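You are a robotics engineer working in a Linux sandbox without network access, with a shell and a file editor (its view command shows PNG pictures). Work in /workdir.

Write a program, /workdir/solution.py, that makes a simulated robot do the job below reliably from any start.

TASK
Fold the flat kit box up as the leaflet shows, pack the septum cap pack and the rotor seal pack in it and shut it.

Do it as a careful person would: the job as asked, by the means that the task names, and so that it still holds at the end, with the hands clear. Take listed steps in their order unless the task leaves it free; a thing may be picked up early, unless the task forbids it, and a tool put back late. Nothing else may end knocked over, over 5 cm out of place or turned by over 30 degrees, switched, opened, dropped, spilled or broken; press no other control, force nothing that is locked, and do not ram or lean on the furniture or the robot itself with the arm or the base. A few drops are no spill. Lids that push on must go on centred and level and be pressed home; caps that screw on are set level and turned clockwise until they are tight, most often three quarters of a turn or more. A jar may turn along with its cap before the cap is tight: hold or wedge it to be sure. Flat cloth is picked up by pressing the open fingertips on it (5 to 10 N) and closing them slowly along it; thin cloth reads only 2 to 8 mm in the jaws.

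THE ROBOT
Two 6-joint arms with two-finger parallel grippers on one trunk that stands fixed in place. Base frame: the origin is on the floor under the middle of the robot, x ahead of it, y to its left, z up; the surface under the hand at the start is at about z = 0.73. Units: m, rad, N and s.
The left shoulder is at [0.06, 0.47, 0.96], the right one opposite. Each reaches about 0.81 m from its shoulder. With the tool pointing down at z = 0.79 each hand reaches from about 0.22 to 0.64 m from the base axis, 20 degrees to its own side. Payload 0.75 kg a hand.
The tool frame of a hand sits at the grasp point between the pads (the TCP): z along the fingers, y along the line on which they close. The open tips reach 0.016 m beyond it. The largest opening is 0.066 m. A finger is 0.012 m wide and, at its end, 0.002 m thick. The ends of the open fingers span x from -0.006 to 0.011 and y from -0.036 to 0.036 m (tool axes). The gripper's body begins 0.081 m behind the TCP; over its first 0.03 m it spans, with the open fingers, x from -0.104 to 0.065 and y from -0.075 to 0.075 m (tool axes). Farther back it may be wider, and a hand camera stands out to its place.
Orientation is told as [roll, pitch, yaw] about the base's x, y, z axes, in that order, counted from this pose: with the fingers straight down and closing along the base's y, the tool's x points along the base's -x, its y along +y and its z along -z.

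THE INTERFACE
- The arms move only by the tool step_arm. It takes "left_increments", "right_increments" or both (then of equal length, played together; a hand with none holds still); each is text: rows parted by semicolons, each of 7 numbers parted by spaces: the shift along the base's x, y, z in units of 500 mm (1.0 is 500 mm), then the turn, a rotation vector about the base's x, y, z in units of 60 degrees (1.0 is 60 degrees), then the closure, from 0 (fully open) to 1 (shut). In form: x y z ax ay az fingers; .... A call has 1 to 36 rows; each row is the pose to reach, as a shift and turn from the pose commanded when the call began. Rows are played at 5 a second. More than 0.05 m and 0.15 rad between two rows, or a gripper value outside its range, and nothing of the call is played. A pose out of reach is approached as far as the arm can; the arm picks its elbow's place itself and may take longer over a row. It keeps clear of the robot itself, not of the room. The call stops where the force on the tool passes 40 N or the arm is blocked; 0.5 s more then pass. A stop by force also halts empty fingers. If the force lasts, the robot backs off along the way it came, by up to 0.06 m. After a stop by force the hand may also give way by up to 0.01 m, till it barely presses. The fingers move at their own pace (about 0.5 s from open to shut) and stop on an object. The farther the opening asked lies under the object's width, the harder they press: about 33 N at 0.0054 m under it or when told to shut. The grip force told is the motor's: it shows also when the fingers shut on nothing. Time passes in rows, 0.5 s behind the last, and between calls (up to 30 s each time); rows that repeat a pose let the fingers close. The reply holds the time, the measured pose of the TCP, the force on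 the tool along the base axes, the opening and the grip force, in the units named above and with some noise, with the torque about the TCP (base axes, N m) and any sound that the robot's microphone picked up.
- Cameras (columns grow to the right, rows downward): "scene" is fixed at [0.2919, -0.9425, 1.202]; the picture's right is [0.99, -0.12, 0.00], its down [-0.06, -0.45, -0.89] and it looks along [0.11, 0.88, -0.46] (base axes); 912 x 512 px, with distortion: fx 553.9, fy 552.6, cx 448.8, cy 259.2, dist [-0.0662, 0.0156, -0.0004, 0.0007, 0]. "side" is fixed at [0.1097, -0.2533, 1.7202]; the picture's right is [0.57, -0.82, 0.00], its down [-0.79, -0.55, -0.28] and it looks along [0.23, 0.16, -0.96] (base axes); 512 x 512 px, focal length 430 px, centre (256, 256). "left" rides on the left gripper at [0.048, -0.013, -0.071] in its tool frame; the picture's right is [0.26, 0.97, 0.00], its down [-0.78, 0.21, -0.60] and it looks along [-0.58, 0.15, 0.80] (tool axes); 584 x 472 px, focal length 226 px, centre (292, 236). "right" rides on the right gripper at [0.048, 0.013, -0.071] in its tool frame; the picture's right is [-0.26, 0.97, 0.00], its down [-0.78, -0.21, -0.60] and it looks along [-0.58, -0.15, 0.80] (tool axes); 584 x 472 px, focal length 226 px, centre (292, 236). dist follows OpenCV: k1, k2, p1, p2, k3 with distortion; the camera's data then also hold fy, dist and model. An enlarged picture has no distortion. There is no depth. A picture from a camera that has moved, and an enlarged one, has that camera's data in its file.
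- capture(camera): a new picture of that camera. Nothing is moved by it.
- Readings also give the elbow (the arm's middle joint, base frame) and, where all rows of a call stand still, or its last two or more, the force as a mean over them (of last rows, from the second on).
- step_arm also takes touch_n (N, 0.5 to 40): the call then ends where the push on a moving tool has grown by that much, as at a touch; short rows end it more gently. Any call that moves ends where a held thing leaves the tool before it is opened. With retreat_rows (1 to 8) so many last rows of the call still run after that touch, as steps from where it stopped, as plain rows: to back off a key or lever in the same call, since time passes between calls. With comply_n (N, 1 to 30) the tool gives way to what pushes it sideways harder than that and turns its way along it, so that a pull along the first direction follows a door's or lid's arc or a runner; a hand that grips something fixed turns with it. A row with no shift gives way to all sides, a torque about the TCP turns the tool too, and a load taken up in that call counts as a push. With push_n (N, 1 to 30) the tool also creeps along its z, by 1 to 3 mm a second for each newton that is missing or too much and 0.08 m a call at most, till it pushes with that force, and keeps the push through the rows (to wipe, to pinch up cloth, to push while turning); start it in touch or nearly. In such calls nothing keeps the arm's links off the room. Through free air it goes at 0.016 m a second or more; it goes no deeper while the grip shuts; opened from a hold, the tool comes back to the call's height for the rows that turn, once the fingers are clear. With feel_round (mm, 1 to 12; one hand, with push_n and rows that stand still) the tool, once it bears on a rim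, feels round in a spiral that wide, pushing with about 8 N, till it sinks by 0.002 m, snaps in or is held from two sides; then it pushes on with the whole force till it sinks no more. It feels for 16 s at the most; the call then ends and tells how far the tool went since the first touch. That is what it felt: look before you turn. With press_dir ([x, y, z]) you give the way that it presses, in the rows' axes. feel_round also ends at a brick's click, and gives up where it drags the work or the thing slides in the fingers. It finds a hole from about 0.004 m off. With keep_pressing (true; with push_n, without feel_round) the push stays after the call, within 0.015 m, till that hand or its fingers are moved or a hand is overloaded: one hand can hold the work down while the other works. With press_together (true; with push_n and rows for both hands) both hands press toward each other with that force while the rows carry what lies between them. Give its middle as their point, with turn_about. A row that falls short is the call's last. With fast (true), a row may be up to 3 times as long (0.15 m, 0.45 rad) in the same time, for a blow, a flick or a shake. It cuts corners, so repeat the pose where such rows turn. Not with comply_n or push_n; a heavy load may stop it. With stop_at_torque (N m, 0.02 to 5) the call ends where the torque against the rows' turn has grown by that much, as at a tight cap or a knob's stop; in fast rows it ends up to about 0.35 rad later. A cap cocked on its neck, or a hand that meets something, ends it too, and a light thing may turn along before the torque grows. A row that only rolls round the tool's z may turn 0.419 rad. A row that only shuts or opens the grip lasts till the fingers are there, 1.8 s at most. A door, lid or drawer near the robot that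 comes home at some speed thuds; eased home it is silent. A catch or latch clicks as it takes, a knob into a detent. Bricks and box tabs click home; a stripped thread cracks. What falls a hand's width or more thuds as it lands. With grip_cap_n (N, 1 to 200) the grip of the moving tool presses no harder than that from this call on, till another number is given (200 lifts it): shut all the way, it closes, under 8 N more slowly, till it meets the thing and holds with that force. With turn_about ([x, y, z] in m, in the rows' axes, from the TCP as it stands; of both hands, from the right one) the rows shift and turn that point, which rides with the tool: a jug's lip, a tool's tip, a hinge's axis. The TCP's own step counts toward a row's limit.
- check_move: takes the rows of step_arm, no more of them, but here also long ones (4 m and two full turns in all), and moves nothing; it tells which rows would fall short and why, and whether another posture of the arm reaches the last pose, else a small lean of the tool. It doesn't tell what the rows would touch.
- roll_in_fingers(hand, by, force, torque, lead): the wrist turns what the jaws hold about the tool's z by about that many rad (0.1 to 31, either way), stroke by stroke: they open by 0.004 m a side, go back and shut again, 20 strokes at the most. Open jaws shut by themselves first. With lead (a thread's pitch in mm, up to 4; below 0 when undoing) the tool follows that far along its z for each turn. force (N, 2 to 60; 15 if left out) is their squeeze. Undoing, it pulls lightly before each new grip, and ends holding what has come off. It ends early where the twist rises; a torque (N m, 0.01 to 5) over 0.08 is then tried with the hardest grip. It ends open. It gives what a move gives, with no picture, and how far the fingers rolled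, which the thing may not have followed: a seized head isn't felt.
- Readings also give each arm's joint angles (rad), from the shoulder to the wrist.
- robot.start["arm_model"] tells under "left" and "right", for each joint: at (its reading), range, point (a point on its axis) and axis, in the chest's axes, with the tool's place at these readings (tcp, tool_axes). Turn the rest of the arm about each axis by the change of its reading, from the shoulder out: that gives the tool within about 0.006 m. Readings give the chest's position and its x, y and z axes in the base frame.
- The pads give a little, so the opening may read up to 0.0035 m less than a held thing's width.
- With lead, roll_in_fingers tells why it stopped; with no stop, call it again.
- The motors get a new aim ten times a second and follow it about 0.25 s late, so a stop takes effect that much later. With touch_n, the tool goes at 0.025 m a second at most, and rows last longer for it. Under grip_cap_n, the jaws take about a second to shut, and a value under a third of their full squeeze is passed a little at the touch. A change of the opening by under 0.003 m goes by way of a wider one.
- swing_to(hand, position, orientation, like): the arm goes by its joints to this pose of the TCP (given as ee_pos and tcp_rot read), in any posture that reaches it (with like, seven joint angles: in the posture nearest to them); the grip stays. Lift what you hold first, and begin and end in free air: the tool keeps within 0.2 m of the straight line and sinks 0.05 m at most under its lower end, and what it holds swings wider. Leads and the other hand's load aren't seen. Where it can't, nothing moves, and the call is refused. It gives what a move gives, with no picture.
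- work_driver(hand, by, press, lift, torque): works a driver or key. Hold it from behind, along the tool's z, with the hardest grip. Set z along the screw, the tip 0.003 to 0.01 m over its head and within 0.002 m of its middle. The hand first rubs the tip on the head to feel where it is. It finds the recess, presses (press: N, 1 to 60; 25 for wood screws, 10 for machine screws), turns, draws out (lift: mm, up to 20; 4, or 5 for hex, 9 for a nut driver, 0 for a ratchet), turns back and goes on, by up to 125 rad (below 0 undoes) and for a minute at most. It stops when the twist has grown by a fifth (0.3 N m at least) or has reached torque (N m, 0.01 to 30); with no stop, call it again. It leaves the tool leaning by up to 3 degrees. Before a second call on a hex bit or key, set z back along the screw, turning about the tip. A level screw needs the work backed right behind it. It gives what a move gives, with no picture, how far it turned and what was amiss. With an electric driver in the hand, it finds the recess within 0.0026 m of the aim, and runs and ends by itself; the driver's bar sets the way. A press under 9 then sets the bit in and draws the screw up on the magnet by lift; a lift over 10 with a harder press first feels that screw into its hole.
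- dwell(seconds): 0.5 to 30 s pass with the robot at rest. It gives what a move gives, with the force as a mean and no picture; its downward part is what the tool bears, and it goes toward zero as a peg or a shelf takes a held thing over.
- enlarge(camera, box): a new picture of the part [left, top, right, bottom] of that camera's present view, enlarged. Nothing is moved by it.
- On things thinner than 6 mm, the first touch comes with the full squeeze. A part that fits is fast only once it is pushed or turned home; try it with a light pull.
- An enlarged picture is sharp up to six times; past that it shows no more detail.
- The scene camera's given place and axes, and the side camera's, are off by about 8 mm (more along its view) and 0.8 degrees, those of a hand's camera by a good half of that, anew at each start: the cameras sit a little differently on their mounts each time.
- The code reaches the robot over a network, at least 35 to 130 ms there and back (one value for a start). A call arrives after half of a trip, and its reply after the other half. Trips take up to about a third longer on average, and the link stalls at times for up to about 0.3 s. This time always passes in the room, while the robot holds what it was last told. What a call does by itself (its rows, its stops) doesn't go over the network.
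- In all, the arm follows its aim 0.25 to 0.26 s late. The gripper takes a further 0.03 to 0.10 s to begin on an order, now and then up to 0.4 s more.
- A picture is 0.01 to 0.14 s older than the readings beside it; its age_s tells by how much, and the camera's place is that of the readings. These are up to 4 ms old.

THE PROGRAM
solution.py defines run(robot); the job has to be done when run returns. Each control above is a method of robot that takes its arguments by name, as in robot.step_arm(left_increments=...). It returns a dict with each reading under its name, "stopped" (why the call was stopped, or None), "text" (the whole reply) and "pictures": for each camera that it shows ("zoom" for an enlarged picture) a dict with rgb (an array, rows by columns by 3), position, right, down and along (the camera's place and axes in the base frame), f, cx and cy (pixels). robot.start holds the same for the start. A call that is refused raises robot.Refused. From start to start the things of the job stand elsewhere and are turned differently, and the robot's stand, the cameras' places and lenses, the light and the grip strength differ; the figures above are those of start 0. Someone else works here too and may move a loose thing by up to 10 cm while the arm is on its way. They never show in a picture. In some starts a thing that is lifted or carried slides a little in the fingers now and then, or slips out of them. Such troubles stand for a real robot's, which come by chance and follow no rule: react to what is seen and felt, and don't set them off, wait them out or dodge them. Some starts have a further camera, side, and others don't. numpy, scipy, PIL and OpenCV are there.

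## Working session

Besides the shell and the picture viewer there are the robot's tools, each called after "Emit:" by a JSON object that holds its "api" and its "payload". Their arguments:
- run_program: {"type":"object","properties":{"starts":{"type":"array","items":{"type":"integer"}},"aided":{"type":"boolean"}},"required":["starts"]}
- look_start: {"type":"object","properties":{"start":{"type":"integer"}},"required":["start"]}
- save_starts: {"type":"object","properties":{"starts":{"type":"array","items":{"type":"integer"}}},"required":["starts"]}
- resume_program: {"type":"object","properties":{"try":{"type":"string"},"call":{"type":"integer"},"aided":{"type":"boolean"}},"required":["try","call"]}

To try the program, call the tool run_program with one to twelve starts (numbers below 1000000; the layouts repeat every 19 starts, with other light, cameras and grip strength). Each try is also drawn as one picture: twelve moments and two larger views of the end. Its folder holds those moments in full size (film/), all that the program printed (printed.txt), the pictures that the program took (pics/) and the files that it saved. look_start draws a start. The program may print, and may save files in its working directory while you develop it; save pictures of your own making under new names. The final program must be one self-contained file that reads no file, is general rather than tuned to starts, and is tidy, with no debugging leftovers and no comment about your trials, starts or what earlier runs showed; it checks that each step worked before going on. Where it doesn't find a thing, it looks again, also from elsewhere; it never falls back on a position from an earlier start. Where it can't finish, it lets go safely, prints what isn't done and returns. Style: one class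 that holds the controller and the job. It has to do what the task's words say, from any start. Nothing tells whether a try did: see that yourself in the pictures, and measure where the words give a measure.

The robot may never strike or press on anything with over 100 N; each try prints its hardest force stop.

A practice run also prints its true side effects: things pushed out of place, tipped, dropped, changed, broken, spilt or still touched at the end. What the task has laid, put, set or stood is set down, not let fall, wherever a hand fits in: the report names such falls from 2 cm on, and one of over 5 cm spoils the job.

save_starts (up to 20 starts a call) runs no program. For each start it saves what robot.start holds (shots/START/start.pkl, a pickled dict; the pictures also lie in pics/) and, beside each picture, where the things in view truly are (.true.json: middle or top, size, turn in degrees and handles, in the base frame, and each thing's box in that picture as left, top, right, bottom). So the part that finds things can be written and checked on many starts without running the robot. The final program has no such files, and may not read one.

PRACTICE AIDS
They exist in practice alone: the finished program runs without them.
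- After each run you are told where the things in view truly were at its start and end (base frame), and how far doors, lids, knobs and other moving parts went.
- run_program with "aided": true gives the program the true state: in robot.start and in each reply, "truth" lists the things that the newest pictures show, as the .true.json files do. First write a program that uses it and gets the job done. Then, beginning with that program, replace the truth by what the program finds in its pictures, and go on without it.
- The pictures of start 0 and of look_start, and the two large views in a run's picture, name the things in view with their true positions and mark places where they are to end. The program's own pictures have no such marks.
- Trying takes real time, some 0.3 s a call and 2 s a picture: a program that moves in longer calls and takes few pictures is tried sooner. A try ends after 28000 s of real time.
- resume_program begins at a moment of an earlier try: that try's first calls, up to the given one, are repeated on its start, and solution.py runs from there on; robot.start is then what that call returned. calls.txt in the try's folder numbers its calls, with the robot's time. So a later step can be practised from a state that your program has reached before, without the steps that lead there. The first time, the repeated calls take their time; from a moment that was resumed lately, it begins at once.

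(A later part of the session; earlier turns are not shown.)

Emit:
{"api": "run_program", "payload": {"starts": [132,133,134,135,136,137,138,139,140,141], "aided": true}}

```text
start 132: the program ran to its end; ended at 1318 s after 647 calls; force stops 1, the hardest at 40 N; side effects: kit seals was dropped, not set down; rotor seal pack was let fall 5 cm into its place; picture: runs/068_start132/film.png
truly, at the start (base frame, m): flat kit box middle [0.43, -0.132, 0.731], turned -155.0 degrees; septum cap pack middle [0.432, 0.195, 0.742], turned -142.0 degrees; flat kit box inside top [0.43, -0.133, 0.733], turned -155.0 degrees; rotor seal pack middle [0.567, 0.091, 0.741], turned -169.0 degrees; flat kit box right side middle [0.334, -0.176, 0.731], turned to -0.0 degrees (shut 90.0, open 0.0); flat kit box right back ear middle [0.374, -0.263, 0.731], turned to 0.0 degrees (shut 90.0, open 0.0); flat kit box back wall middle [0.47, -0.219, 0.731], turned to -0.0 degrees (shut 90.0, open 0.0); flat kit box right front ear middle [0.293, -0.088, 0.731], turned to -0.0 degrees (shut 90.0, open 0.0); flat kit box front wall middle [0.389, -0.045, 0.731], turned to -0.0 degrees (shut 90.0, open 0.0); flat kit box wall top middle [0.378, -0.02, 0.731], turned to -0.0 degrees (shut 90.0, open 0.0); flat kit box left side middle [0.526, -0.087, 0.731], turned to -0.0 degrees (shut 90.0, open 0.0); flat kit box right lid wing middle [0.423, -0.344, 0.731], turned to 0.0 degrees (shut 90.0, open 0.0); flat kit box inner wall middle [0.367, 0.004, 0.731], turned to 0.0 degrees (shut 90.0, open 0.0); flat kit box lid middle [0.508, -0.301, 0.731], turned to -0.0 degrees (shut 90.0, open 0.0); flat kit box left back ear middle [0.565, -0.174, 0.731], turned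 to 0.0 degrees (shut 90.0, open 0.0); flat kit box left front ear middle [0.485, 0.001, 0.731], turned to -0.0 degrees (shut 90.0, open 0.0)
truly, at the end (base frame, m): flat kit box middle [0.391, 0.063, 0.731], turned 180.0 degrees; flat kit box inside top [0.391, 0.061, 0.733], turned 180.0 degrees; rotor seal pack middle [0.373, 0.065, 0.744], turned 99.0 degrees; flat kit box wall top middle [0.391, 0.131, 0.78], turned to 90.4 degrees (shut 90.0, open 0.0); flat kit box right front ear middle [0.338, 0.131, 0.756], turned to 89.6 degrees (shut 90.0, open 0.0); flat kit box front wall middle [0.391, 0.134, 0.756], turned to 89.4 degrees (shut 90.0, open 0.0); flat kit box inner wall middle [0.391, 0.127, 0.756], turned to 88.8 degrees (shut 90.0, open 0.0); flat kit box left front ear middle [0.443, 0.131, 0.755], turned to 89.6 degrees (shut 90.0, open 0.0); flat kit box lid middle [0.391, 0.055, 0.777], turned to 94.9 degrees (shut 90.0, open 0.0); flat kit box right side middle [0.309, 0.063, 0.756], turned to 89.7 degrees (shut 90.0, open 0.0); flat kit box right lid wing middle [0.314, 0.058, 0.758], turned to 90.0 degrees (shut 90.0, open 0.0); flat kit box left side middle [0.472, 0.062, 0.756], turned to 90.2 degrees (shut 90.0, open 0.0); flat kit box left lid wing middle [0.468, 0.058, 0.758], turned to 89.8 degrees (shut 90.0, open 0.0); flat kit box right back ear middle [0.336, -0.006, 0.756], turned to 89.4 degrees (shut 90.0, open 0.0); flat kit box back wall middle [0.391, -0.01, 0.756], turned to 87.5 degrees (shut 90.0, open 0.0); flat kit box left back ear middle [0.445, -0.006, 0.755], turned to 89.4 degrees (shut 90.0, open 0.0)
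truly, parts that move: flat kit box right side turns from 90 (shut) to 0 (open) degrees: -0 at the start, -0 to 160.9 on the way, 89.7 at the end; flat kit box right back ear turns from 90 (shut) to 0 (open) degrees: 0 at the start, -78.3 to 171.8 on the way, 89.4 at the end; flat kit box back wall turns from 90 (shut) to 0 (open) degrees: -0 at the start, -0.8 to 90.5 on the way, 87.5 at the end; flat kit box right front ear turns from 90 (shut) to 0 (open) degrees: -0 at the start, -78.3 to 170.4 on the way, 89.6 at the end; flat kit box front wall turns from 90 (shut) to 0 (open) degrees: -0 at the start, -0.3 to 91 on the way, 89.4 at the end; flat kit box wall top turns from 90 (shut) to 0 (open) degrees: -0 at the start, -0.3 to 90.6 on the way, 90.4 at the end; flat kit box left side turns from 90 (shut) to 0 (open) degrees: -0 at the start, -0 to 161.6 on the way, 90.2 at the end; flat kit box right lid wing turns from 90 (shut) to 0 (open) degrees: 0 at the start, 0 to 172 on the way, 90 at the end
Interrupted: stopped in row 8 (right hand): the force on the tool passed its limit at 40 N (the readings are from after the stop); the commanded pose is now the measured one
The box is folded, packed and shut.

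start 133: the program ran to its end; ended at 1213 s after 569 calls; force stops 1, the hardest at 40 N; side effects: none; picture: runs/068_start133/film.png
truly, at the start (base frame, m): flat kit box middle [0.369, -0.204, 0.731], turned 166.0 degrees; septum cap pack middle [0.296, 0.16, 0.742], turned -82.0 degrees; flat kit box inside top [0.368, -0.206, 0.733], turned 166.0 degrees; rotor seal pack middle [0.469, 0.042, 0.741], turned -121.0 degrees; flat kit box left back ear middle [0.448, -0.322, 0.731], turned to 0.0 degrees (shut 90.0, open 0.0); flat kit box left lid wing middle [0.415, -0.411, 0.731], turned to 0.0 degrees (shut 90.0, open 0.0); flat kit box back wall middle [0.345, -0.297, 0.731], turned to -0.0 degrees (shut 90.0, open 0.0); flat kit box lid middle [0.323, -0.385, 0.731], turned to -0.0 degrees (shut 90.0, open 0.0); flat kit box left side middle [0.471, -0.23, 0.731], turned to -0.0 degrees (shut 90.0, open 0.0); flat kit box inner wall middle [0.405, -0.059, 0.731], turned to 0.0 degrees (shut 90.0, open 0.0); flat kit box lid flap middle [0.302, -0.468, 0.731], turned to 0.0 degrees (shut 90.0, open 0.0); flat kit box right front ear middle [0.29, -0.084, 0.731], turned to -0.0 degrees (shut 90.0, open 0.0); flat kit box wall top middle [0.399, -0.085, 0.731], turned to -0.0 degrees (shut 90.0, open 0.0); leaflet middle [0.682, -0.242, 0.863], turned -85.0 degrees; flat kit box right lid wing middle [0.23, -0.365, 0.731], turned to 0.0 degrees (shut 90.0, open 0.0); flat kit box right back ear middle [0.243, -0.271, 0.731], turned to 0.0 degrees (shut 90.0, open 0.0)
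truly, at the end (base frame, m): flat kit box middle [0.379, 0.038, 0.731], turned 178.0 degrees; septum cap pack middle [0.416, 0.036, 0.745], turned 85.0 degrees; flat kit box inside top [0.379, 0.036, 0.733], turned 178.0 degrees; rotor seal pack middle [0.345, 0.041, 0.744], turned -93.0 degrees; flat kit box wall top middle [0.381, 0.106, 0.78], turned to 89.3 degrees (shut 90.0, open 0.0); flat kit box right front ear middle [0.328, 0.107, 0.756], turned to 89.6 degrees (shut 90.0, open 0.0); flat kit box front wall middle [0.381, 0.109, 0.756], turned to 89.4 degrees (shut 90.0, open 0.0); flat kit box inner wall middle [0.381, 0.102, 0.756], turned to 89.9 degrees (shut 90.0, open 0.0); flat kit box lid flap middle [0.38, 0.098, 0.756], turned to 85.5 degrees (shut 90.0, open 0.0); flat kit box left front ear middle [0.433, 0.104, 0.756], turned to 89.6 degrees (shut 90.0, open 0.0); flat kit box lid middle [0.378, 0.03, 0.777], turned to 94.2 degrees (shut 90.0, open 0.0); flat kit box right side middle [0.297, 0.04, 0.756], turned to 89.7 degrees (shut 90.0, open 0.0); flat kit box right lid wing middle [0.302, 0.035, 0.759], turned to 90.7 degrees (shut 90.0, open 0.0); flat kit box back wall middle [0.376, -0.035, 0.756], turned to 87.5 degrees (shut 90.0, open 0.0); flat kit box right back ear middle [0.322, -0.029, 0.756], turned to 89.4 degrees (shut 90.0, open 0.0); flat kit box left back ear middle [0.431, -0.033, 0.756], turned to 89.4 degrees (shut 90.0, open 0.0)
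truly, parts that move: flat kit box left back ear turns from 90 (shut) to 0 (open) degrees: 0 at the start, -78.9 to 171.4 on the way, 89.4 at the end; flat kit box left lid wing turns from 90 (shut) to 0 (open) degrees: 0 at the start, -0.4 to 172 on the way, 95.2 at the end; flat kit box back wall turns from 90 (shut) to 0 (open) degrees: -0 at the start, -0.9 to 90.5 on the way, 87.5 at the end; flat kit box lid turns from 90 (shut) to 0 (open) degrees: -0 at the start, -0.2 to 94.2 on the way, 94.2 at the end; flat kit box left side turns from 90 (shut) to 0 (open) degrees: -0 at the start, -0 to 161.6 on the way, 89.6 at the end; flat kit box inner wall turns from 90 (shut) to 0 (open) degrees: 0 at the start, 0 to 128.5 on the way, 89.9 at the end; flat kit box lid flap turns from 90 (shut) to 0 (open) degrees: 0 at the start, 0 to 123.4 on the way, 85.5 at the end; flat kit box right front ear turns from 90 (shut) to 0 (open) degrees: -0 at the start, -77.1 to 171.2 on the way, 89.6 at the end
Interrupted: stopped in row 14 (right hand): the force on the tool passed its limit at 40 N (the readings are from after the stop); the commanded pose is now the measured one
The box is folded, packed and shut.

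start 134: the program ran to its end; ended at 1463 s after 787 calls; force stops 1, the hardest at 40 N; side effects: none; picture: runs/068_start134/film.png
truly, at the start (base frame, m): flat kit box middle [0.268, -0.072, 0.731], turned -156.0 degrees; septum cap pack middle [0.282, 0.207, 0.742], turned -74.0 degrees; flat kit box inside top [0.269, -0.073, 0.733], turned -156.0 degrees; rotor seal pack middle [0.413, 0.157, 0.741], turned -144.0 degrees; flat kit box left side middle [0.365, -0.03, 0.731], turned to -0.0 degrees (shut 90.0, open 0.0); flat kit box left back ear middle [0.403, -0.117, 0.731], turned to 0.0 degrees (shut 90.0, open 0.0); flat kit box left front ear middle [0.326, 0.06, 0.731], turned to -0.0 degrees (shut 90.0, open 0.0); flat kit box back wall middle [0.307, -0.16, 0.731], turned to -0.0 degrees (shut 90.0, open 0.0); flat kit box front wall middle [0.23, 0.016, 0.731], turned to -0.0 degrees (shut 90.0, open 0.0); flat kit box wall top middle [0.219, 0.041, 0.731], turned to -0.0 degrees (shut 90.0, open 0.0); flat kit box inner wall middle [0.208, 0.066, 0.731], turned to 0.0 degrees (shut 90.0, open 0.0); flat kit box left lid wing middle [0.431, -0.207, 0.731], turned to 0.0 degrees (shut 90.0, open 0.0); flat kit box right side middle [0.172, -0.114, 0.731], turned to 0.0 degrees (shut 90.0, open 0.0); flat kit box lid middle [0.343, -0.243, 0.731], turned to 0.0 degrees (shut 90.0, open 0.0); flat kit box right back ear middle [0.21, -0.201, 0.731], turned to 0.0 degrees (shut 90.0, open 0.0); leaflet middle [0.61, -0.239, 0.863], turned -103.0 degrees
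truly, at the end (base frame, m): flat kit box middle [0.304, -0.129, 0.731], turned -131.0 degrees; septum cap pack middle [0.318, -0.103, 0.745], turned -40.0 degrees; flat kit box inside top [0.305, -0.13, 0.733], turned -131.0 degrees; rotor seal pack middle [0.45, 0.156, 0.741], turned 146.0 degrees; flat kit box right lid wing middle [0.355, -0.277, 0.825], turned to 89.4 degrees (shut 90.0, open 0.0); flat kit box lid flap middle [0.436, -0.246, 0.884], turned to 66.0 degrees (shut 90.0, open 0.0); flat kit box lid middle [0.416, -0.228, 0.812], turned to 23.3 degrees (shut 90.0, open 0.0); flat kit box right back ear middle [0.318, -0.214, 0.755], turned to 92.2 degrees (shut 90.0, open 0.0); flat kit box left lid wing middle [0.456, -0.163, 0.825], turned to 94.8 degrees (shut 90.0, open 0.0); flat kit box back wall middle [0.372, -0.19, 0.744], turned to 32.4 degrees (shut 90.0, open 0.0); flat kit box right side middle [0.25, -0.19, 0.756], turned to 91.6 degrees (shut 90.0, open 0.0); flat kit box left back ear middle [0.39, -0.133, 0.755], turned to 91.6 degrees (shut 90.0, open 0.0); flat kit box wall top middle [0.252, -0.084, 0.78], turned to 87.2 degrees (shut 90.0, open 0.0); flat kit box inner wall middle [0.255, -0.086, 0.756], turned to 92.0 degrees (shut 90.0, open 0.0); flat kit box left side middle [0.357, -0.069, 0.756], turned to 91.3 degrees (shut 90.0, open 0.0); flat kit box front wall middle [0.25, -0.082, 0.756], turned to 89.4 degrees (shut 90.0, open 0.0)
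truly, parts that move: flat kit box left side turns from 90 (shut) to 0 (open) degrees: -0 at the start, -0.1 to 161.4 on the way, 91.3 at the end; flat kit box left back ear turns from 90 (shut) to 0 (open) degrees: 0 at the start, -78.9 to 170.7 on the way, 91.6 at the end; flat kit box left front ear turns from 90 (shut) to 0 (open) degrees: -0 at the start, -78.9 to 171.2 on the way, 89.6 at the end; flat kit box back wall turns from 90 (shut) to 0 (open) degrees: -0 at the start, -0.7 to 88.3 on the way, 32.4 at the end; flat kit box front wall turns from 90 (shut) to 0 (open) degrees: -0 at the start, -0.2 to 91.2 on the way, 89.4 at the end; flat kit box wall top turns from 90 (shut) to 0 (open) degrees: -0 at the start, -0.2 to 90 on the way, 87.2 at the end; flat kit box inner wall turns from 90 (shut) to 0 (open) degrees: 0 at the start, 0 to 125.4 on the way, 92 at the end; flat kit box left lid wing turns from 90 (shut) to 0 (open) degrees: 0 at the start, -0.2 to 172 on the way, 94.8 at the end
Interrupted: stopped in row 3 (left hand): the force on the tool passed its limit at 40 N (the readings are from after the stop); the commanded pose is now the measured one
Not done: pack the rotor seal pack; shut the lid

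start 135: the program ran to its end; ended at 1273 s after 661 calls; force stops 7, the hardest at 42 N; side effects: none; picture: runs/068_start135/film.png
truly, at the start (base frame, m): flat kit box middle [0.344, -0.124, 0.731], turned -174.0 degrees; septum cap pack middle [0.287, 0.228, 0.742], turned -24.0 degrees; flat kit box inside top [0.344, -0.126, 0.733], turned -174.0 degrees; rotor seal pack middle [0.401, 0.102, 0.741], turned 4.0 degrees; flat kit box back wall middle [0.353, -0.22, 0.731], turned to -0.0 degrees (shut 90.0, open 0.0); flat kit box left back ear middle [0.458, -0.208, 0.731], turned to 0.0 degrees (shut 90.0, open 0.0); flat kit box lid middle [0.363, -0.31, 0.731], turned to 0.0 degrees (shut 90.0, open 0.0); flat kit box right back ear middle [0.248, -0.23, 0.731], turned to 0.0 degrees (shut 90.0, open 0.0); flat kit box inner wall middle [0.328, 0.025, 0.731], turned to 0.0 degrees (shut 90.0, open 0.0); flat kit box left side middle [0.449, -0.114, 0.731], turned to -0.0 degrees (shut 90.0, open 0.0); flat kit box left lid wing middle [0.458, -0.303, 0.731], turned to 0.0 degrees (shut 90.0, open 0.0); flat kit box right side middle [0.239, -0.135, 0.731], turned to -0.0 degrees (shut 90.0, open 0.0); flat kit box wall top middle [0.331, -0.002, 0.731], turned to -0.0 degrees (shut 90.0, open 0.0); flat kit box right lid wing middle [0.268, -0.322, 0.731], turned to 0.0 degrees (shut 90.0, open 0.0); flat kit box front wall middle [0.334, -0.029, 0.731], turned to -0.0 degrees (shut 90.0, open 0.0); leaflet middle [0.646, -0.232, 0.863], turned -81.0 degrees
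truly, at the end (base frame, m): flat kit box middle [0.373, 0.046, 0.731], turned 178.0 degrees; septum cap pack middle [0.403, 0.041, 0.745], turned -96.0 degrees; flat kit box inside top [0.373, 0.044, 0.733], turned 178.0 degrees; rotor seal pack middle [0.34, 0.051, 0.744], turned -99.0 degrees; flat kit box wall top middle [0.376, 0.114, 0.78], turned to 88.5 degrees (shut 90.0, open 0.0); flat kit box right front ear middle [0.323, 0.116, 0.756], turned to 89.6 degrees (shut 90.0, open 0.0); flat kit box front wall middle [0.376, 0.118, 0.756], turned to 89.4 degrees (shut 90.0, open 0.0); flat kit box inner wall middle [0.376, 0.11, 0.756], turned to 90.7 degrees (shut 90.0, open 0.0); flat kit box lid flap middle [0.375, 0.106, 0.759], turned to 86.5 degrees (shut 90.0, open 0.0); flat kit box left front ear middle [0.428, 0.112, 0.756], turned to 89.6 degrees (shut 90.0, open 0.0); flat kit box lid middle [0.373, 0.039, 0.779], turned to 93.2 degrees (shut 90.0, open 0.0); flat kit box right side middle [0.292, 0.049, 0.756], turned to 89.5 degrees (shut 90.0, open 0.0); flat kit box right lid wing middle [0.296, 0.044, 0.761], turned to 90.3 degrees (shut 90.0, open 0.0); flat kit box back wall middle [0.371, -0.027, 0.756], turned to 87.4 degrees (shut 90.0, open 0.0); flat kit box right back ear middle [0.316, -0.021, 0.756], turned to 89.6 degrees (shut 90.0, open 0.0); leaflet middle [0.646, -0.232, 0.863], turned -81.0 degrees
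truly, parts that move: flat kit box back wall turns from 90 (shut) to 0 (open) degrees: -0 at the start, -0.8 to 90.6 on the way, 87.4 at the end; flat kit box left back ear turns from 90 (shut) to 0 (open) degrees: 0 at the start, -78.9 to 169.8 on the way, 89.4 at the end; flat kit box lid turns from 90 (shut) to 0 (open) degrees: 0 at the start, -0.4 to 93.2 on the way, 93.2 at the end; flat kit box right back ear turns from 90 (shut) to 0 (open) degrees: 0 at the start, -78 to 165.3 on the way, 89.6 at the end; flat kit box inner wall turns from 90 (shut) to 0 (open) degrees: 0 at the start, 0 to 130.2 on the way, 90.7 at the end; flat kit box left side turns from 90 (shut) to 0 (open) degrees: -0 at the start, -0.3 to 162.2 on the way, 89.7 at the end; flat kit box left lid wing turns from 90 (shut) to 0 (open) degrees: 0 at the start, -0.6 to 172 on the way, 94.7 at the end; flat kit box right side turns from 90 (shut) to 0 (open) degrees: -0 at the start, -0 to 160.9 on the way, 89.5 at the end
Interrupted: stopped in row 5 (right hand): the force on the tool passed its limit at 40 N (the readings are from after the stop); the commanded pose is now the measured one
Interrupted: stopped in row 5 (right hand): the force on the tool passed its limit at 40 N (the readings are from after the stop); the commanded pose is now the measured one
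Interrupted: stopped in row 1 (right hand): the force on the tool passed its limit at 40 N (the readings are from after the stop); the commanded pose is now the measured one
Interrupted: stopped in row 1 (right hand): the force on the tool passed its limit at 42 N (the readings are from after the stop); the commanded pose is now the measured one
Interrupted: stopped in row 1 (right hand): the force on the tool passed its limit at 40 N (the readings are from after the stop); the commanded pose is now the measured one
Interrupted: stopped in row 2 (right hand): the force on the tool passed its limit at 42 N (the readings are from after the stop); the commanded pose is now the measured one
Interrupted: stopped in row 3 (right hand): the force on the tool passed its limit at 40 N (the readings are from after the stop); the commanded pose is now the measured one
The box is folded, packed and shut.

start 136: the program ran to its end; ended at 1149 s after 578 calls; force stops 0; side effects: none; picture: runs/068_start136/film.png
truly, at the start (base frame, m): flat kit box middle [0.435, -0.11, 0.731], turned -158.0 degrees; septum cap pack middle [0.421, 0.172, 0.742], turned -133.0 degrees; flat kit box inside top [0.436, -0.111, 0.733], turned -158.0 degrees; rotor seal pack middle [0.609, 0.12, 0.741], turned -55.0 degrees; flat kit box right side middle [0.338, -0.15, 0.731], turned to -0.0 degrees (shut 90.0, open 0.0); flat kit box right front ear middle [0.301, -0.059, 0.731], turned to -0.0 degrees (shut 90.0, open 0.0); flat kit box inner wall middle [0.379, 0.029, 0.731], turned to 0.0 degrees (shut 90.0, open 0.0); flat kit box front wall middle [0.399, -0.021, 0.731], turned to -0.0 degrees (shut 90.0, open 0.0); flat kit box wall top middle [0.389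, 0.004, 0.731], turned to -0.0 degrees (shut 90.0, open 0.0); flat kit box right back ear middle [0.374, -0.238, 0.731], turned to 0.0 degrees (shut 90.0, open 0.0); flat kit box left front ear middle [0.497, 0.02, 0.731], turned to -0.0 degrees (shut 90.0, open 0.0); flat kit box back wall middle [0.472, -0.199, 0.731], turned to -0.0 degrees (shut 90.0, open 0.0); flat kit box left side middle [0.533, -0.07, 0.731], turned to -0.0 degrees (shut 90.0, open 0.0); flat kit box right lid wing middle [0.419, -0.321, 0.731], turned to 0.0 degrees (shut 90.0, open 0.0); flat kit box left back ear middle [0.569, -0.158, 0.731], turned to 0.0 degrees (shut 90.0, open 0.0); flat kit box lid middle [0.506, -0.282, 0.731], turned to -0.0 degrees (shut 90.0, open 0.0)
truly, at the end (base frame, m): flat kit box middle [0.405, 0.051, 0.731], turned 179.0 degrees; septum cap pack middle [0.421, 0.041, 0.745], turned -89.0 degrees; flat kit box inside top [0.405, 0.049, 0.733], turned 179.0 degrees; rotor seal pack middle [0.463, 0.055, 0.768], turned -91.0 degrees; flat kit box lid flap middle [0.403, -0.109, 0.893], turned to 65.5 degrees (shut 90.0, open 0.0); flat kit box wall top middle [0.406, 0.12, 0.78], turned to 88.1 degrees (shut 90.0, open 0.0); flat kit box right lid wing middle [0.326, -0.075, 0.83], turned to 90.2 degrees (shut 90.0, open 0.0); flat kit box lid middle [0.403, -0.09, 0.819], turned to 26.8 degrees (shut 90.0, open 0.0); flat kit box right front ear middle [0.353, 0.12, 0.756], turned to 89.6 degrees (shut 90.0, open 0.0); flat kit box front wall middle [0.406, 0.123, 0.756], turned to 89.4 degrees (shut 90.0, open 0.0); flat kit box inner wall middle [0.406, 0.116, 0.756], turned to 91.1 degrees (shut 90.0, open 0.0); flat kit box left front ear middle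 [0.458, 0.119, 0.756], turned to 89.6 degrees (shut 90.0, open 0.0); flat kit box left lid wing middle [0.478, -0.077, 0.829], turned to 95.8 degrees (shut 90.0, open 0.0); flat kit box right side middle [0.323, 0.052, 0.756], turned to 89.5 degrees (shut 90.0, open 0.0); flat kit box back wall middle [0.403, -0.04, 0.746], turned to 35.6 degrees (shut 90.0, open 0.0); flat kit box right back ear middle [0.349, -0.016, 0.756], turned to 90.4 degrees (shut 90.0, open 0.0)
truly, parts that move: flat kit box right side turns from 90 (shut) to 0 (open) degrees: -0 at the start, -0 to 160.9 on the way, 89.5 at the end; flat kit box right front ear turns from 90 (shut) to 0 (open) degrees: -0 at the start, -78.2 to 172 on the way, 89.6 at the end; flat kit box inner wall turns from 90 (shut) to 0 (open) degrees: 0 at the start, 0 to 124.1 on the way, 91.1 at the end; flat kit box front wall turns from 90 (shut) to 0 (open) degrees: -0 at the start, -0.3 to 91.3 on the way, 89.4 at the end; flat kit box wall top turns from 90 (shut) to 0 (open) degrees: -0 at the start, -0.2 to 89.9 on the way, 88.1 at the end; flat kit box right back ear turns from 90 (shut) to 0 (open) degrees: 0 at the start, -78.1 to 170.1 on the way, 90.4 at the end; flat kit box left front ear turns from 90 (shut) to 0 (open) degrees: -0 at the start, -78.9 to 169.2 on the way, 89.6 at the end; flat kit box back wall turns from 90 (shut) to 0 (open) degrees: -0 at the start, -0.7 to 86.9 on the way, 35.6 at the end
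Not done: pack the rotor seal pack; shut the lid

start 137: the program ran to its end; ended at 1128 s after 556 calls; force stops 0; side effects: none; picture: runs/068_start137/film.png
truly, at the start (base frame, m): flat kit box middle [0.373, -0.091, 0.731], turned -164.0 degrees; septum cap pack middle [0.349, 0.176, 0.742], turned -64.0 degrees; flat kit box inside top [0.374, -0.093, 0.733], turned -164.0 degrees; rotor seal pack middle [0.469, 0.15, 0.741], turned 113.0 degrees; flat kit box right side middle [0.272, -0.121, 0.731], turned to -0.0 degrees (shut 90.0, open 0.0); flat kit box inner wall middle [0.331, 0.053, 0.731], turned to 0.0 degrees (shut 90.0, open 0.0); flat kit box back wall middle [0.4, -0.183, 0.731], turned to -0.0 degrees (shut 90.0, open 0.0); flat kit box front wall middle [0.346, 0.001, 0.731], turned to -0.0 degrees (shut 90.0, open 0.0); flat kit box right back ear middle [0.298, -0.212, 0.731], turned to 0.0 degrees (shut 90.0, open 0.0); flat kit box right front ear middle [0.245, -0.027, 0.731], turned to -0.0 degrees (shut 90.0, open 0.0); flat kit box wall top middle [0.339, 0.027, 0.731], turned to -0.0 degrees (shut 90.0, open 0.0); flat kit box left front ear middle [0.447, 0.032, 0.731], turned to -0.0 degrees (shut 90.0, open 0.0); flat kit box left side middle [0.475, -0.062, 0.731], turned to -0.0 degrees (shut 90.0, open 0.0); flat kit box left back ear middle [0.501, -0.153, 0.731], turned to 0.0 degrees (shut 90.0, open 0.0); flat kit box lid middle [0.425, -0.27, 0.731], turned to 0.0 degrees (shut 90.0, open 0.0); flat kit box right lid wing middle [0.335, -0.3, 0.731], turned to 0.0 degrees (shut 90.0, open 0.0)
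truly, at the end (base frame, m): flat kit box middle [0.394, 0.043, 0.731], turned 176.0 degrees; septum cap pack middle [0.426, 0.041, 0.745], turned -96.0 degrees; flat kit box inside top [0.394, 0.041, 0.733], turned 176.0 degrees; rotor seal pack middle [0.362, 0.051, 0.744], turned 87.0 degrees; flat kit box wall top middle [0.399, 0.111, 0.78], turned to 88.2 degrees (shut 90.0, open 0.0); flat kit box right front ear middle [0.346, 0.114, 0.756], turned to 89.6 degrees (shut 90.0, open 0.0); flat kit box front wall middle [0.399, 0.114, 0.756], turned to 89.4 degrees (shut 90.0, open 0.0); flat kit box inner wall middle [0.398, 0.107, 0.756], turned to 90.9 degrees (shut 90.0, open 0.0); flat kit box lid flap middle [0.398, 0.103, 0.755], turned to 85.1 degrees (shut 90.0, open 0.0); flat kit box left front ear middle [0.451, 0.107, 0.756], turned to 89.6 degrees (shut 90.0, open 0.0); flat kit box right side middle [0.313, 0.048, 0.756], turned to 89.7 degrees (shut 90.0, open 0.0); flat kit box lid middle [0.393, 0.035, 0.777], turned to 94.6 degrees (shut 90.0, open 0.0); flat kit box right lid wing middle [0.317, 0.043, 0.759], turned to 89.9 degrees (shut 90.0, open 0.0); flat kit box back wall middle [0.389, -0.03, 0.756], turned to 87.5 degrees (shut 90.0, open 0.0); flat kit box right back ear middle [0.335, -0.022, 0.756], turned to 89.7 degrees (shut 90.0, open 0.0); flat kit box left back ear middle [0.444, -0.029, 0.756], turned to 89.4 degrees (shut 90.0, open 0.0)
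truly, parts that move: flat kit box right side turns from 90 (shut) to 0 (open) degrees: -0 at the start, -0 to 160.7 on the way, 89.7 at the end; flat kit box inner wall turns from 90 (shut) to 0 (open) degrees: 0 at the start, 0 to 130.1 on the way, 90.9 at the end; flat kit box back wall turns from 90 (shut) to 0 (open) degrees: -0 at the start, -1 to 90.6 on the way, 87.5 at the end; flat kit box front wall turns from 90 (shut) to 0 (open) degrees: -0 at the start, -0.2 to 90.7 on the way, 89.4 at the end; flat kit box right back ear turns from 90 (shut) to 0 (open) degrees: 0 at the start, -77.3 to 170.2 on the way, 89.7 at the end; flat kit box right front ear turns from 90 (shut) to 0 (open) degrees: -0 at the start, -77.3 to 171.1 on the way, 89.6 at the end; flat kit box wall top turns from 90 (shut) to 0 (open) degrees: -0 at the start, -0.3 to 90.3 on the way, 88.2 at the end; flat kit box left front ear turns from 90 (shut) to 0 (open) degrees: -0 at the start, -78.9 to 171.5 on the way, 89.6 at the end
The box is folded, packed and shut.

start 138: the program ran to its end; ended at 1189 s after 557 calls; force stops 1, the hardest at 40 N; side effects: none; picture: runs/068_start138/film.png
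truly, at the start (base frame, m): flat kit box middle [0.384, -0.14, 0.731], turned -175.0 degrees; septum cap pack middle [0.327, 0.1, 0.742], turned 64.0 degrees; flat kit box inside top [0.384, -0.141, 0.733], turned -175.0 degrees; rotor seal pack middle [0.436, 0.144, 0.741], turned 30.0 degrees; flat kit box inner wall middle [0.37, 0.01, 0.731], turned to 0.0 degrees (shut 90.0, open 0.0); flat kit box wall top middle [0.373, -0.017, 0.731], turned to -0.0 degrees (shut 90.0, open 0.0); flat kit box front wall middle [0.375, -0.044, 0.731], turned to -0.0 degrees (shut 90.0, open 0.0); flat kit box right side middle [0.279, -0.149, 0.731], turned to -0.0 degrees (shut 90.0, open 0.0); flat kit box right front ear middle [0.27, -0.052, 0.731], turned to -0.0 degrees (shut 90.0, open 0.0); flat kit box right back ear middle [0.288, -0.244, 0.731], turned to 0.0 degrees (shut 90.0, open 0.0); flat kit box back wall middle [0.393, -0.235, 0.731], turned to -0.0 degrees (shut 90.0, open 0.0); flat kit box left front ear middle [0.48, -0.033, 0.731], turned to -0.0 degrees (shut 90.0, open 0.0); flat kit box left side middle [0.489, -0.13, 0.731], turned to -0.0 degrees (shut 90.0, open 0.0); flat kit box left back ear middle [0.498, -0.225, 0.731], turned to 0.0 degrees (shut 90.0, open 0.0); flat kit box right lid wing middle [0.307, -0.337, 0.731], turned to 0.0 degrees (shut 90.0, open 0.0); flat kit box lid middle [0.402, -0.325, 0.731], turned to -0.0 degrees (shut 90.0, open 0.0)
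truly, at the end (base frame, m): flat kit box middle [0.393, 0.049, 0.731], turned 178.0 degrees; septum cap pack middle [0.424, 0.049, 0.745], turned -92.0 degrees; flat kit box inside top [0.393, 0.047, 0.733], turned 178.0 degrees; rotor seal pack middle [0.363, 0.047, 0.744], turned -90.0 degrees; flat kit box wall top middle [0.395, 0.117, 0.78], turned to 87.5 degrees (shut 90.0, open 0.0); flat kit box right front ear middle [0.343, 0.119, 0.756], turned to 89.6 degrees (shut 90.0, open 0.0); flat kit box front wall middle [0.395, 0.121, 0.756], turned to 89.4 degrees (shut 90.0, open 0.0); flat kit box inner wall middle [0.395, 0.114, 0.756], turned to 91.6 degrees (shut 90.0, open 0.0); flat kit box lid flap middle [0.395, 0.109, 0.759], turned to 86.8 degrees (shut 90.0, open 0.0); flat kit box left front ear middle [0.447, 0.116, 0.756], turned to 89.6 degrees (shut 90.0, open 0.0); flat kit box lid middle [0.393, 0.042, 0.779], turned to 92.9 degrees (shut 90.0, open 0.0); flat kit box right lid wing middle [0.316, 0.047, 0.761], turned to 90.2 degrees (shut 90.0, open 0.0); flat kit box right side middle [0.312, 0.051, 0.756], turned to 89.5 degrees (shut 90.0, open 0.0); flat kit box left lid wing middle [0.468, 0.043, 0.761], turned to 95.3 degrees (shut 90.0, open 0.0); flat kit box right back ear middle [0.337, -0.018, 0.756], turned to 89.4 degrees (shut 90.0, open 0.0); flat kit box back wall middle [0.391, -0.024, 0.756], turned to 87.5 degrees (shut 90.0, open 0.0)
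truly, parts that move: flat kit box inner wall turns from 90 (shut) to 0 (open) degrees: 0 at the start, 0 to 130.6 on the way, 91.6 at the end; flat kit box wall top turns from 90 (shut) to 0 (open) degrees: -0 at the start, -0.2 to 89.8 on the way, 87.5 at the end; flat kit box front wall turns from 90 (shut) to 0 (open) degrees: -0 at the start, -0.3 to 90.6 on the way, 89.4 at the end; flat kit box right side turns from 90 (shut) to 0 (open) degrees: -0 at the start, -0 to 161.4 on the way, 89.5 at the end; flat kit box right front ear turns from 90 (shut) to 0 (open) degrees: -0 at the start, -78.8 to 165.7 on the way, 89.6 at the end; flat kit box right back ear turns from 90 (shut) to 0 (open) degrees: 0 at the start, -78.8 to 167.5 on the way, 89.4 at the end; flat kit box back wall turns from 90 (shut) to 0 (open) degrees: -0 at the start, -0.9 to 90.7 on the way, 87.5 at the end; flat kit box left front ear turns from 90 (shut) to 0 (open) degrees: -0 at the start, -78.9 to 168.8 on the way, 89.6 at the end
Interrupted: stopped in row 28 (right hand): the force on the tool passed its limit at 40 N (the readings are from after the stop); the commanded pose is now the measured one
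The box is folded, packed and shut.

start 139: the program ran to its end; ended at 1449 s after 685 calls; force stops 3, the hardest at 40 N; side effects: none; picture: runs/068_start139/film.png
truly, at the start (base frame, m): flat kit box middle [0.45, -0.219, 0.731], turned -172.0 degrees; septum cap pack middle [0.371, 0.101, 0.742], turned 8.0 degrees; flat kit box inside top [0.45, -0.221, 0.733], turned -172.0 degrees; rotor seal pack middle [0.567, 0.024, 0.741], turned 174.0 degrees; flat kit box right side middle [0.345, -0.234, 0.731], turned to -0.0 degrees (shut 90.0, open 0.0); flat kit box back wall middle [0.463, -0.314, 0.731], turned to -0.0 degrees (shut 90.0, open 0.0); flat kit box right back ear middle [0.359, -0.328, 0.731], turned to 0.0 degrees (shut 90.0, open 0.0); flat kit box front wall middle [0.436, -0.124, 0.731], turned to -0.0 degrees (shut 90.0, open 0.0); flat kit box right front ear middle [0.332, -0.137, 0.731], turned to -0.0 degrees (shut 90.0, open 0.0); flat kit box left side middle [0.554, -0.204, 0.731], turned to -0.0 degrees (shut 90.0, open 0.0); flat kit box wall top middle [0.432, -0.097, 0.731], turned to -0.0 degrees (shut 90.0, open 0.0); flat kit box left back ear middle [0.568, -0.298, 0.731], turned to 0.0 degrees (shut 90.0, open 0.0); flat kit box lid middle [0.476, -0.403, 0.731], turned to -0.0 degrees (shut 90.0, open 0.0); flat kit box right lid wing middle [0.382, -0.42, 0.731], turned to 0.0 degrees (shut 90.0, open 0.0); flat kit box inner wall middle [0.429, -0.07, 0.731], turned to 0.0 degrees (shut 90.0, open 0.0); flat kit box left front ear middle [0.541, -0.108, 0.731], turned to -0.0 degrees (shut 90.0, open 0.0)
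truly, at the end (base frame, m): flat kit box middle [0.473, 0.159, 0.744], turned -7.0 degrees; septum cap pack middle [0.415, 0.148, 0.749], turned -96.0 degrees; flat kit box inside top [0.473, 0.16, 0.745], turned -7.0 degrees; rotor seal pack middle [0.579, 0.176, 0.741], turned 179.0 degrees; flat kit box left lid wing middle [0.404, 0.32, 0.814], turned to 95.7 degrees (shut 90.0, open 0.0); flat kit box lid flap middle [0.477, 0.366, 0.876], turned to 56.1 degrees (shut 90.0, open 0.0); flat kit box lid middle [0.481, 0.321, 0.811], turned to 18.7 degrees (shut 90.0, open 0.0); flat kit box left back ear middle [0.424, 0.233, 0.759], turned to 89.5 degrees (shut 90.0, open 0.0); flat kit box left side middle [0.39, 0.168, 0.755], turned to 91.6 degrees (shut 90.0, open 0.0); flat kit box right lid wing middle [0.553, 0.302, 0.837], turned to 90.4 degrees (shut 90.0, open 0.0); flat kit box back wall middle [0.482, 0.252, 0.754], turned to 25.9 degrees (shut 90.0, open 0.0); flat kit box right back ear middle [0.531, 0.221, 0.776], turned to 90.1 degrees (shut 90.0, open 0.0); flat kit box wall top middle [0.458, 0.091, 0.792], turned to 86.1 degrees (shut 90.0, open 0.0); flat kit box left front ear middle [0.411, 0.097, 0.759], turned to 89.6 degrees (shut 90.0, open 0.0); flat kit box inner wall middle [0.462, 0.095, 0.768], turned to 93.0 degrees (shut 90.0, open 0.0); flat kit box front wall middle [0.461, 0.088, 0.768], turned to 89.4 degrees (shut 90.0, open 0.0)
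truly, parts that move: flat kit box right side turns from 90 (shut) to 0 (open) degrees: -0 at the start, -0 to 161 on the way, 89.1 at the end; flat kit box back wall turns from 90 (shut) to 0 (open) degrees: -0 at the start, -0.9 to 90 on the way, 25.9 at the end; flat kit box right back ear turns from 90 (shut) to 0 (open) degrees: 0 at the start, -78.2 to 170.3 on the way, 90.1 at the end; flat kit box front wall turns from 90 (shut) to 0 (open) degrees: -0 at the start, -0.3 to 90.7 on the way, 89.4 at the end; flat kit box right front ear turns from 90 (shut) to 0 (open) degrees: -0 at the start, -78.3 to 171 on the way, 89.6 at the end; flat kit box left side turns from 90 (shut) to 0 (open) degrees: -0 at the start, -0 to 162.1 on the way, 91.6 at the end; flat kit box wall top turns from 90 (shut) to 0 (open) degrees: -0 at the start, -0.1 to 89 on the way, 86.1 at the end; flat kit box left back ear turns from 90 (shut) to 0 (open) degrees: 0 at the start, -78.9 to 169.2 on the way, 89.5 at the end
Interrupted: stopped in row 27 (right hand): the force on the tool passed its limit at 40 N (the readings are from after the stop); the commanded pose is now the measured one
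Interrupted: stopped in row 11 (right hand): the force on the tool passed its limit at 40 N (the readings are from after the stop); the commanded pose is now the measured one
Interrupted: the box is not seen
Interrupted: the box is not seen
Not done: pack the septum cap pack; pack the rotor seal pack; shut the lid

start 140: the program ran to its end; ended at 1089 s after 514 calls; force stops 0; side effects: kit seals was dropped, not set down; rotor seal pack was let fall 5 cm into its place; picture: runs/068_start140/film.png
truly, at the start (base frame, m): flat kit box middle [0.314, -0.146, 0.731], turned 153.0 degrees; septum cap pack middle [0.339, 0.104, 0.742], turned 122.0 degrees; flat kit box inside top [0.313, -0.147, 0.733], turned 153.0 degrees; rotor seal pack middle [0.528, 0.025, 0.741], turned 5.0 degrees; flat kit box left back ear middle [0.365, -0.278, 0.731], turned to 0.0 degrees (shut 90.0, open 0.0); flat kit box left side middle [0.408, -0.194, 0.731], turned to -0.0 degrees (shut 90.0, open 0.0); flat kit box back wall middle [0.271, -0.231, 0.731], turned to -0.0 degrees (shut 90.0, open 0.0); flat kit box left lid wing middle [0.313, -0.358, 0.731], turned to 0.0 degrees (shut 90.0, open 0.0); flat kit box lid middle [0.23, -0.312, 0.731], turned to -0.0 degrees (shut 90.0, open 0.0); flat kit box left front ear middle [0.452, -0.107, 0.731], turned to -0.0 degrees (shut 90.0, open 0.0); flat kit box front wall middle [0.357, -0.06, 0.731], turned to -0.0 degrees (shut 90.0, open 0.0); flat kit box right back ear middle [0.177, -0.183, 0.731], turned to 0.0 degrees (shut 90.0, open 0.0); flat kit box right side middle [0.22, -0.098, 0.731], turned to -0.0 degrees (shut 90.0, open 0.0); flat kit box wall top middle [0.37, -0.036, 0.731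], turned to -0.0 degrees (shut 90.0, open 0.0); flat kit box right front ear middle [0.264, -0.011, 0.731], turned to -0.0 degrees (shut 90.0, open 0.0); flat kit box inner wall middle [0.382, -0.012, 0.731], turned to -0.0 degrees (shut 90.0, open 0.0)
truly, at the end (base frame, m): flat kit box middle [0.387, 0.031, 0.731], turned 180.0 degrees; septum cap pack middle [0.419, 0.028, 0.745], turned -91.0 degrees; flat kit box inside top [0.387, 0.03, 0.733], turned 180.0 degrees; rotor seal pack middle [0.355, 0.027, 0.744], turned -90.0 degrees; flat kit box wall top middle [0.388, 0.1, 0.78], turned to 89.7 degrees (shut 90.0, open 0.0); flat kit box right front ear middle [0.335, 0.1, 0.756], turned to 89.6 degrees (shut 90.0, open 0.0); flat kit box front wall middle [0.388, 0.103, 0.756], turned to 89.4 degrees (shut 90.0, open 0.0); flat kit box inner wall middle [0.388, 0.096, 0.756], turned to 89.4 degrees (shut 90.0, open 0.0); flat kit box lid flap middle [0.388, 0.092, 0.758], turned to 86.4 degrees (shut 90.0, open 0.0); flat kit box left front ear middle [0.44, 0.099, 0.755], turned to 89.6 degrees (shut 90.0, open 0.0); flat kit box lid middle [0.387, 0.024, 0.779], turned to 93.3 degrees (shut 90.0, open 0.0); flat kit box right side middle [0.305, 0.032, 0.756], turned to 89.6 degrees (shut 90.0, open 0.0); flat kit box right back ear middle [0.332, -0.037, 0.756], turned to 89.4 degrees (shut 90.0, open 0.0); flat kit box back wall middle [0.387, -0.041, 0.756], turned to 87.4 degrees (shut 90.0, open 0.0); flat kit box left back ear middle [0.441, -0.038, 0.755], turned to 89.5 degrees (shut 90.0, open 0.0); flat kit box left lid wing middle [0.462, 0.026, 0.761], turned to 95.0 degrees (shut 90.0, open 0.0)
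truly, parts that move: flat kit box left back ear turns from 90 (shut) to 0 (open) degrees: 0 at the start, -78.9 to 169.8 on the way, 89.5 at the end; flat kit box left side turns from 90 (shut) to 0 (open) degrees: -0 at the start, -0 to 161.5 on the way, 90.7 at the end; flat kit box back wall turns from 90 (shut) to 0 (open) degrees: -0 at the start, -0.9 to 90.6 on the way, 87.4 at the end; flat kit box left lid wing turns from 90 (shut) to 0 (open) degrees: 0 at the start, 0 to 172 on the way, 95 at the end; flat kit box lid turns from 90 (shut) to 0 (open) degrees: -0 at the start, -0.4 to 93.3 on the way, 93.3 at the end; flat kit box left front ear turns from 90 (shut) to 0 (open) degrees: -0 at the start, -78.9 to 169.1 on the way, 89.6 at the end; flat kit box front wall turns from 90 (shut) to 0 (open) degrees: -0 at the start, -0.3 to 90.7 on the way, 89.4 at the end; flat kit box right back ear turns from 90 (shut) to 0 (open) degrees: 0 at the start, -78.9 to 170 on the way, 89.4 at the end
The box is folded, packed and shut.

start 141: the program ran to its end; ended at 1384 s after 668 calls; force stops 2, the hardest at 40 N; side effects: kit caps was dropped, not set down; septum cap pack was let fall 5 cm into its place; picture: runs/068_start141/film.png
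truly, at the start (base frame, m): flat kit box middle [0.406, -0.063, 0.731], turned 140.0 degrees; septum cap pack middle [0.445, 0.341, 0.742], turned 94.0 degrees; flat kit box inside top [0.405, -0.065, 0.733], turned 140.0 degrees; rotor seal pack middle [0.517, 0.163, 0.741], turned 29.0 degrees; flat kit box right side middle [0.325, 0.005, 0.731], turned to 0.0 degrees (shut 90.0, open 0.0); flat kit box back wall middle [0.345, -0.136, 0.731], turned to -0.0 degrees (shut 90.0, open 0.0); flat kit box right back ear middle [0.264, -0.068, 0.731], turned to 0.0 degrees (shut 90.0, open 0.0); flat kit box front wall middle [0.468, 0.01, 0.731], turned to -0.0 degrees (shut 90.0, open 0.0); flat kit box right front ear middle [0.388, 0.079, 0.731], turned to -0.0 degrees (shut 90.0, open 0.0); flat kit box wall top middle [0.485, 0.031, 0.731], turned to -0.0 degrees (shut 90.0, open 0.0); flat kit box left side middle [0.487, -0.131, 0.731], turned to -0.0 degrees (shut 90.0, open 0.0); flat kit box lid middle [0.286, -0.206, 0.731], turned to -0.0 degrees (shut 90.0, open 0.0); flat kit box right lid wing middle [0.212, -0.147, 0.731], turned to 0.0 degrees (shut 90.0, open 0.0); flat kit box left back ear middle [0.426, -0.204, 0.731], turned to 0.0 degrees (shut 90.0, open 0.0); flat kit box inner wall middle [0.503, 0.052, 0.731], turned to 0.0 degrees (shut 90.0, open 0.0); flat kit box left front ear middle [0.55, -0.057, 0.731], turned to -0.0 degrees (shut 90.0, open 0.0)
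truly, at the end (base frame, m): flat kit box middle [0.388, 0.019, 0.731], turned 177.0 degrees; septum cap pack middle [0.424, 0.013, 0.745], turned 82.0 degrees; flat kit box inside top [0.388, 0.018, 0.733], turned 177.0 degrees; rotor seal pack middle [0.353, 0.025, 0.744], turned -93.0 degrees; flat kit box wall top middle [0.391, 0.088, 0.78], turned to 86.9 degrees (shut 90.0, open 0.0); flat kit box right front ear middle [0.339, 0.09, 0.756], turned to 89.6 degrees (shut 90.0, open 0.0); flat kit box front wall middle [0.391, 0.091, 0.756], turned to 89.4 degrees (shut 90.0, open 0.0); flat kit box inner wall middle [0.391, 0.084, 0.756], turned to 92.2 degrees (shut 90.0, open 0.0); flat kit box lid flap middle [0.391, 0.08, 0.756], turned to 85.7 degrees (shut 90.0, open 0.0); flat kit box left front ear middle [0.443, 0.085, 0.756], turned to 89.6 degrees (shut 90.0, open 0.0); flat kit box back wall middle [0.384, -0.053, 0.756], turned to 87.5 degrees (shut 90.0, open 0.0); flat kit box right back ear middle [0.33, -0.046, 0.756], turned to 89.4 degrees (shut 90.0, open 0.0); flat kit box left back ear middle [0.439, -0.052, 0.756], turned to 89.5 degrees (shut 90.0, open 0.0); flat kit box right side middle [0.306, 0.023, 0.756], turned to 89.7 degrees (shut 90.0, open 0.0); flat kit box lid middle [0.387, 0.012, 0.778], turned to 94.0 degrees (shut 90.0, open 0.0); flat kit box right lid wing middle [0.311, 0.019, 0.76], turned to 90.4 degrees (shut 90.0, open 0.0)
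truly, parts that move: flat kit box right side turns from 90 (shut) to 0 (open) degrees: 0 at the start, 0 to 161.1 on the way, 89.7 at the end; flat kit box back wall turns from 90 (shut) to 0 (open) degrees: -0 at the start, -0.9 to 90.6 on the way, 87.5 at the end; flat kit box right back ear turns from 90 (shut) to 0 (open) degrees: 0 at the start, -78.9 to 172 on the way, 89.4 at the end; flat kit box front wall turns from 90 (shut) to 0 (open) degrees: -0 at the start, -0.2 to 90.6 on the way, 89.4 at the end; flat kit box right front ear turns from 90 (shut) to 0 (open) degrees: -0 at the start, -78.9 to 170.1 on the way, 89.6 at the end; flat kit box wall top turns from 90 (shut) to 0 (open) degrees: -0 at the start, -0.5 to 90.4 on the way, 86.9 at the end; flat kit box left side turns from 90 (shut) to 0 (open) degrees: -0 at the start, -0 to 161.4 on the way, 89.7 at the end; flat kit box lid turns from 90 (shut) to 0 (open) degrees: -0 at the start, -0.2 to 94.6 on the way, 94 at the end
Interrupted: stopped in row 11 (left hand): the force on the tool passed its limit at 40 N (the readings are from after the stop); the commanded pose is now the measured one
Interrupted: stopped in row 1 (right hand): the force on the tool passed its limit at 40 N (the readings are from after the stop); the commanded pose is now the measured one
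The box is folded, packed and shut.
```

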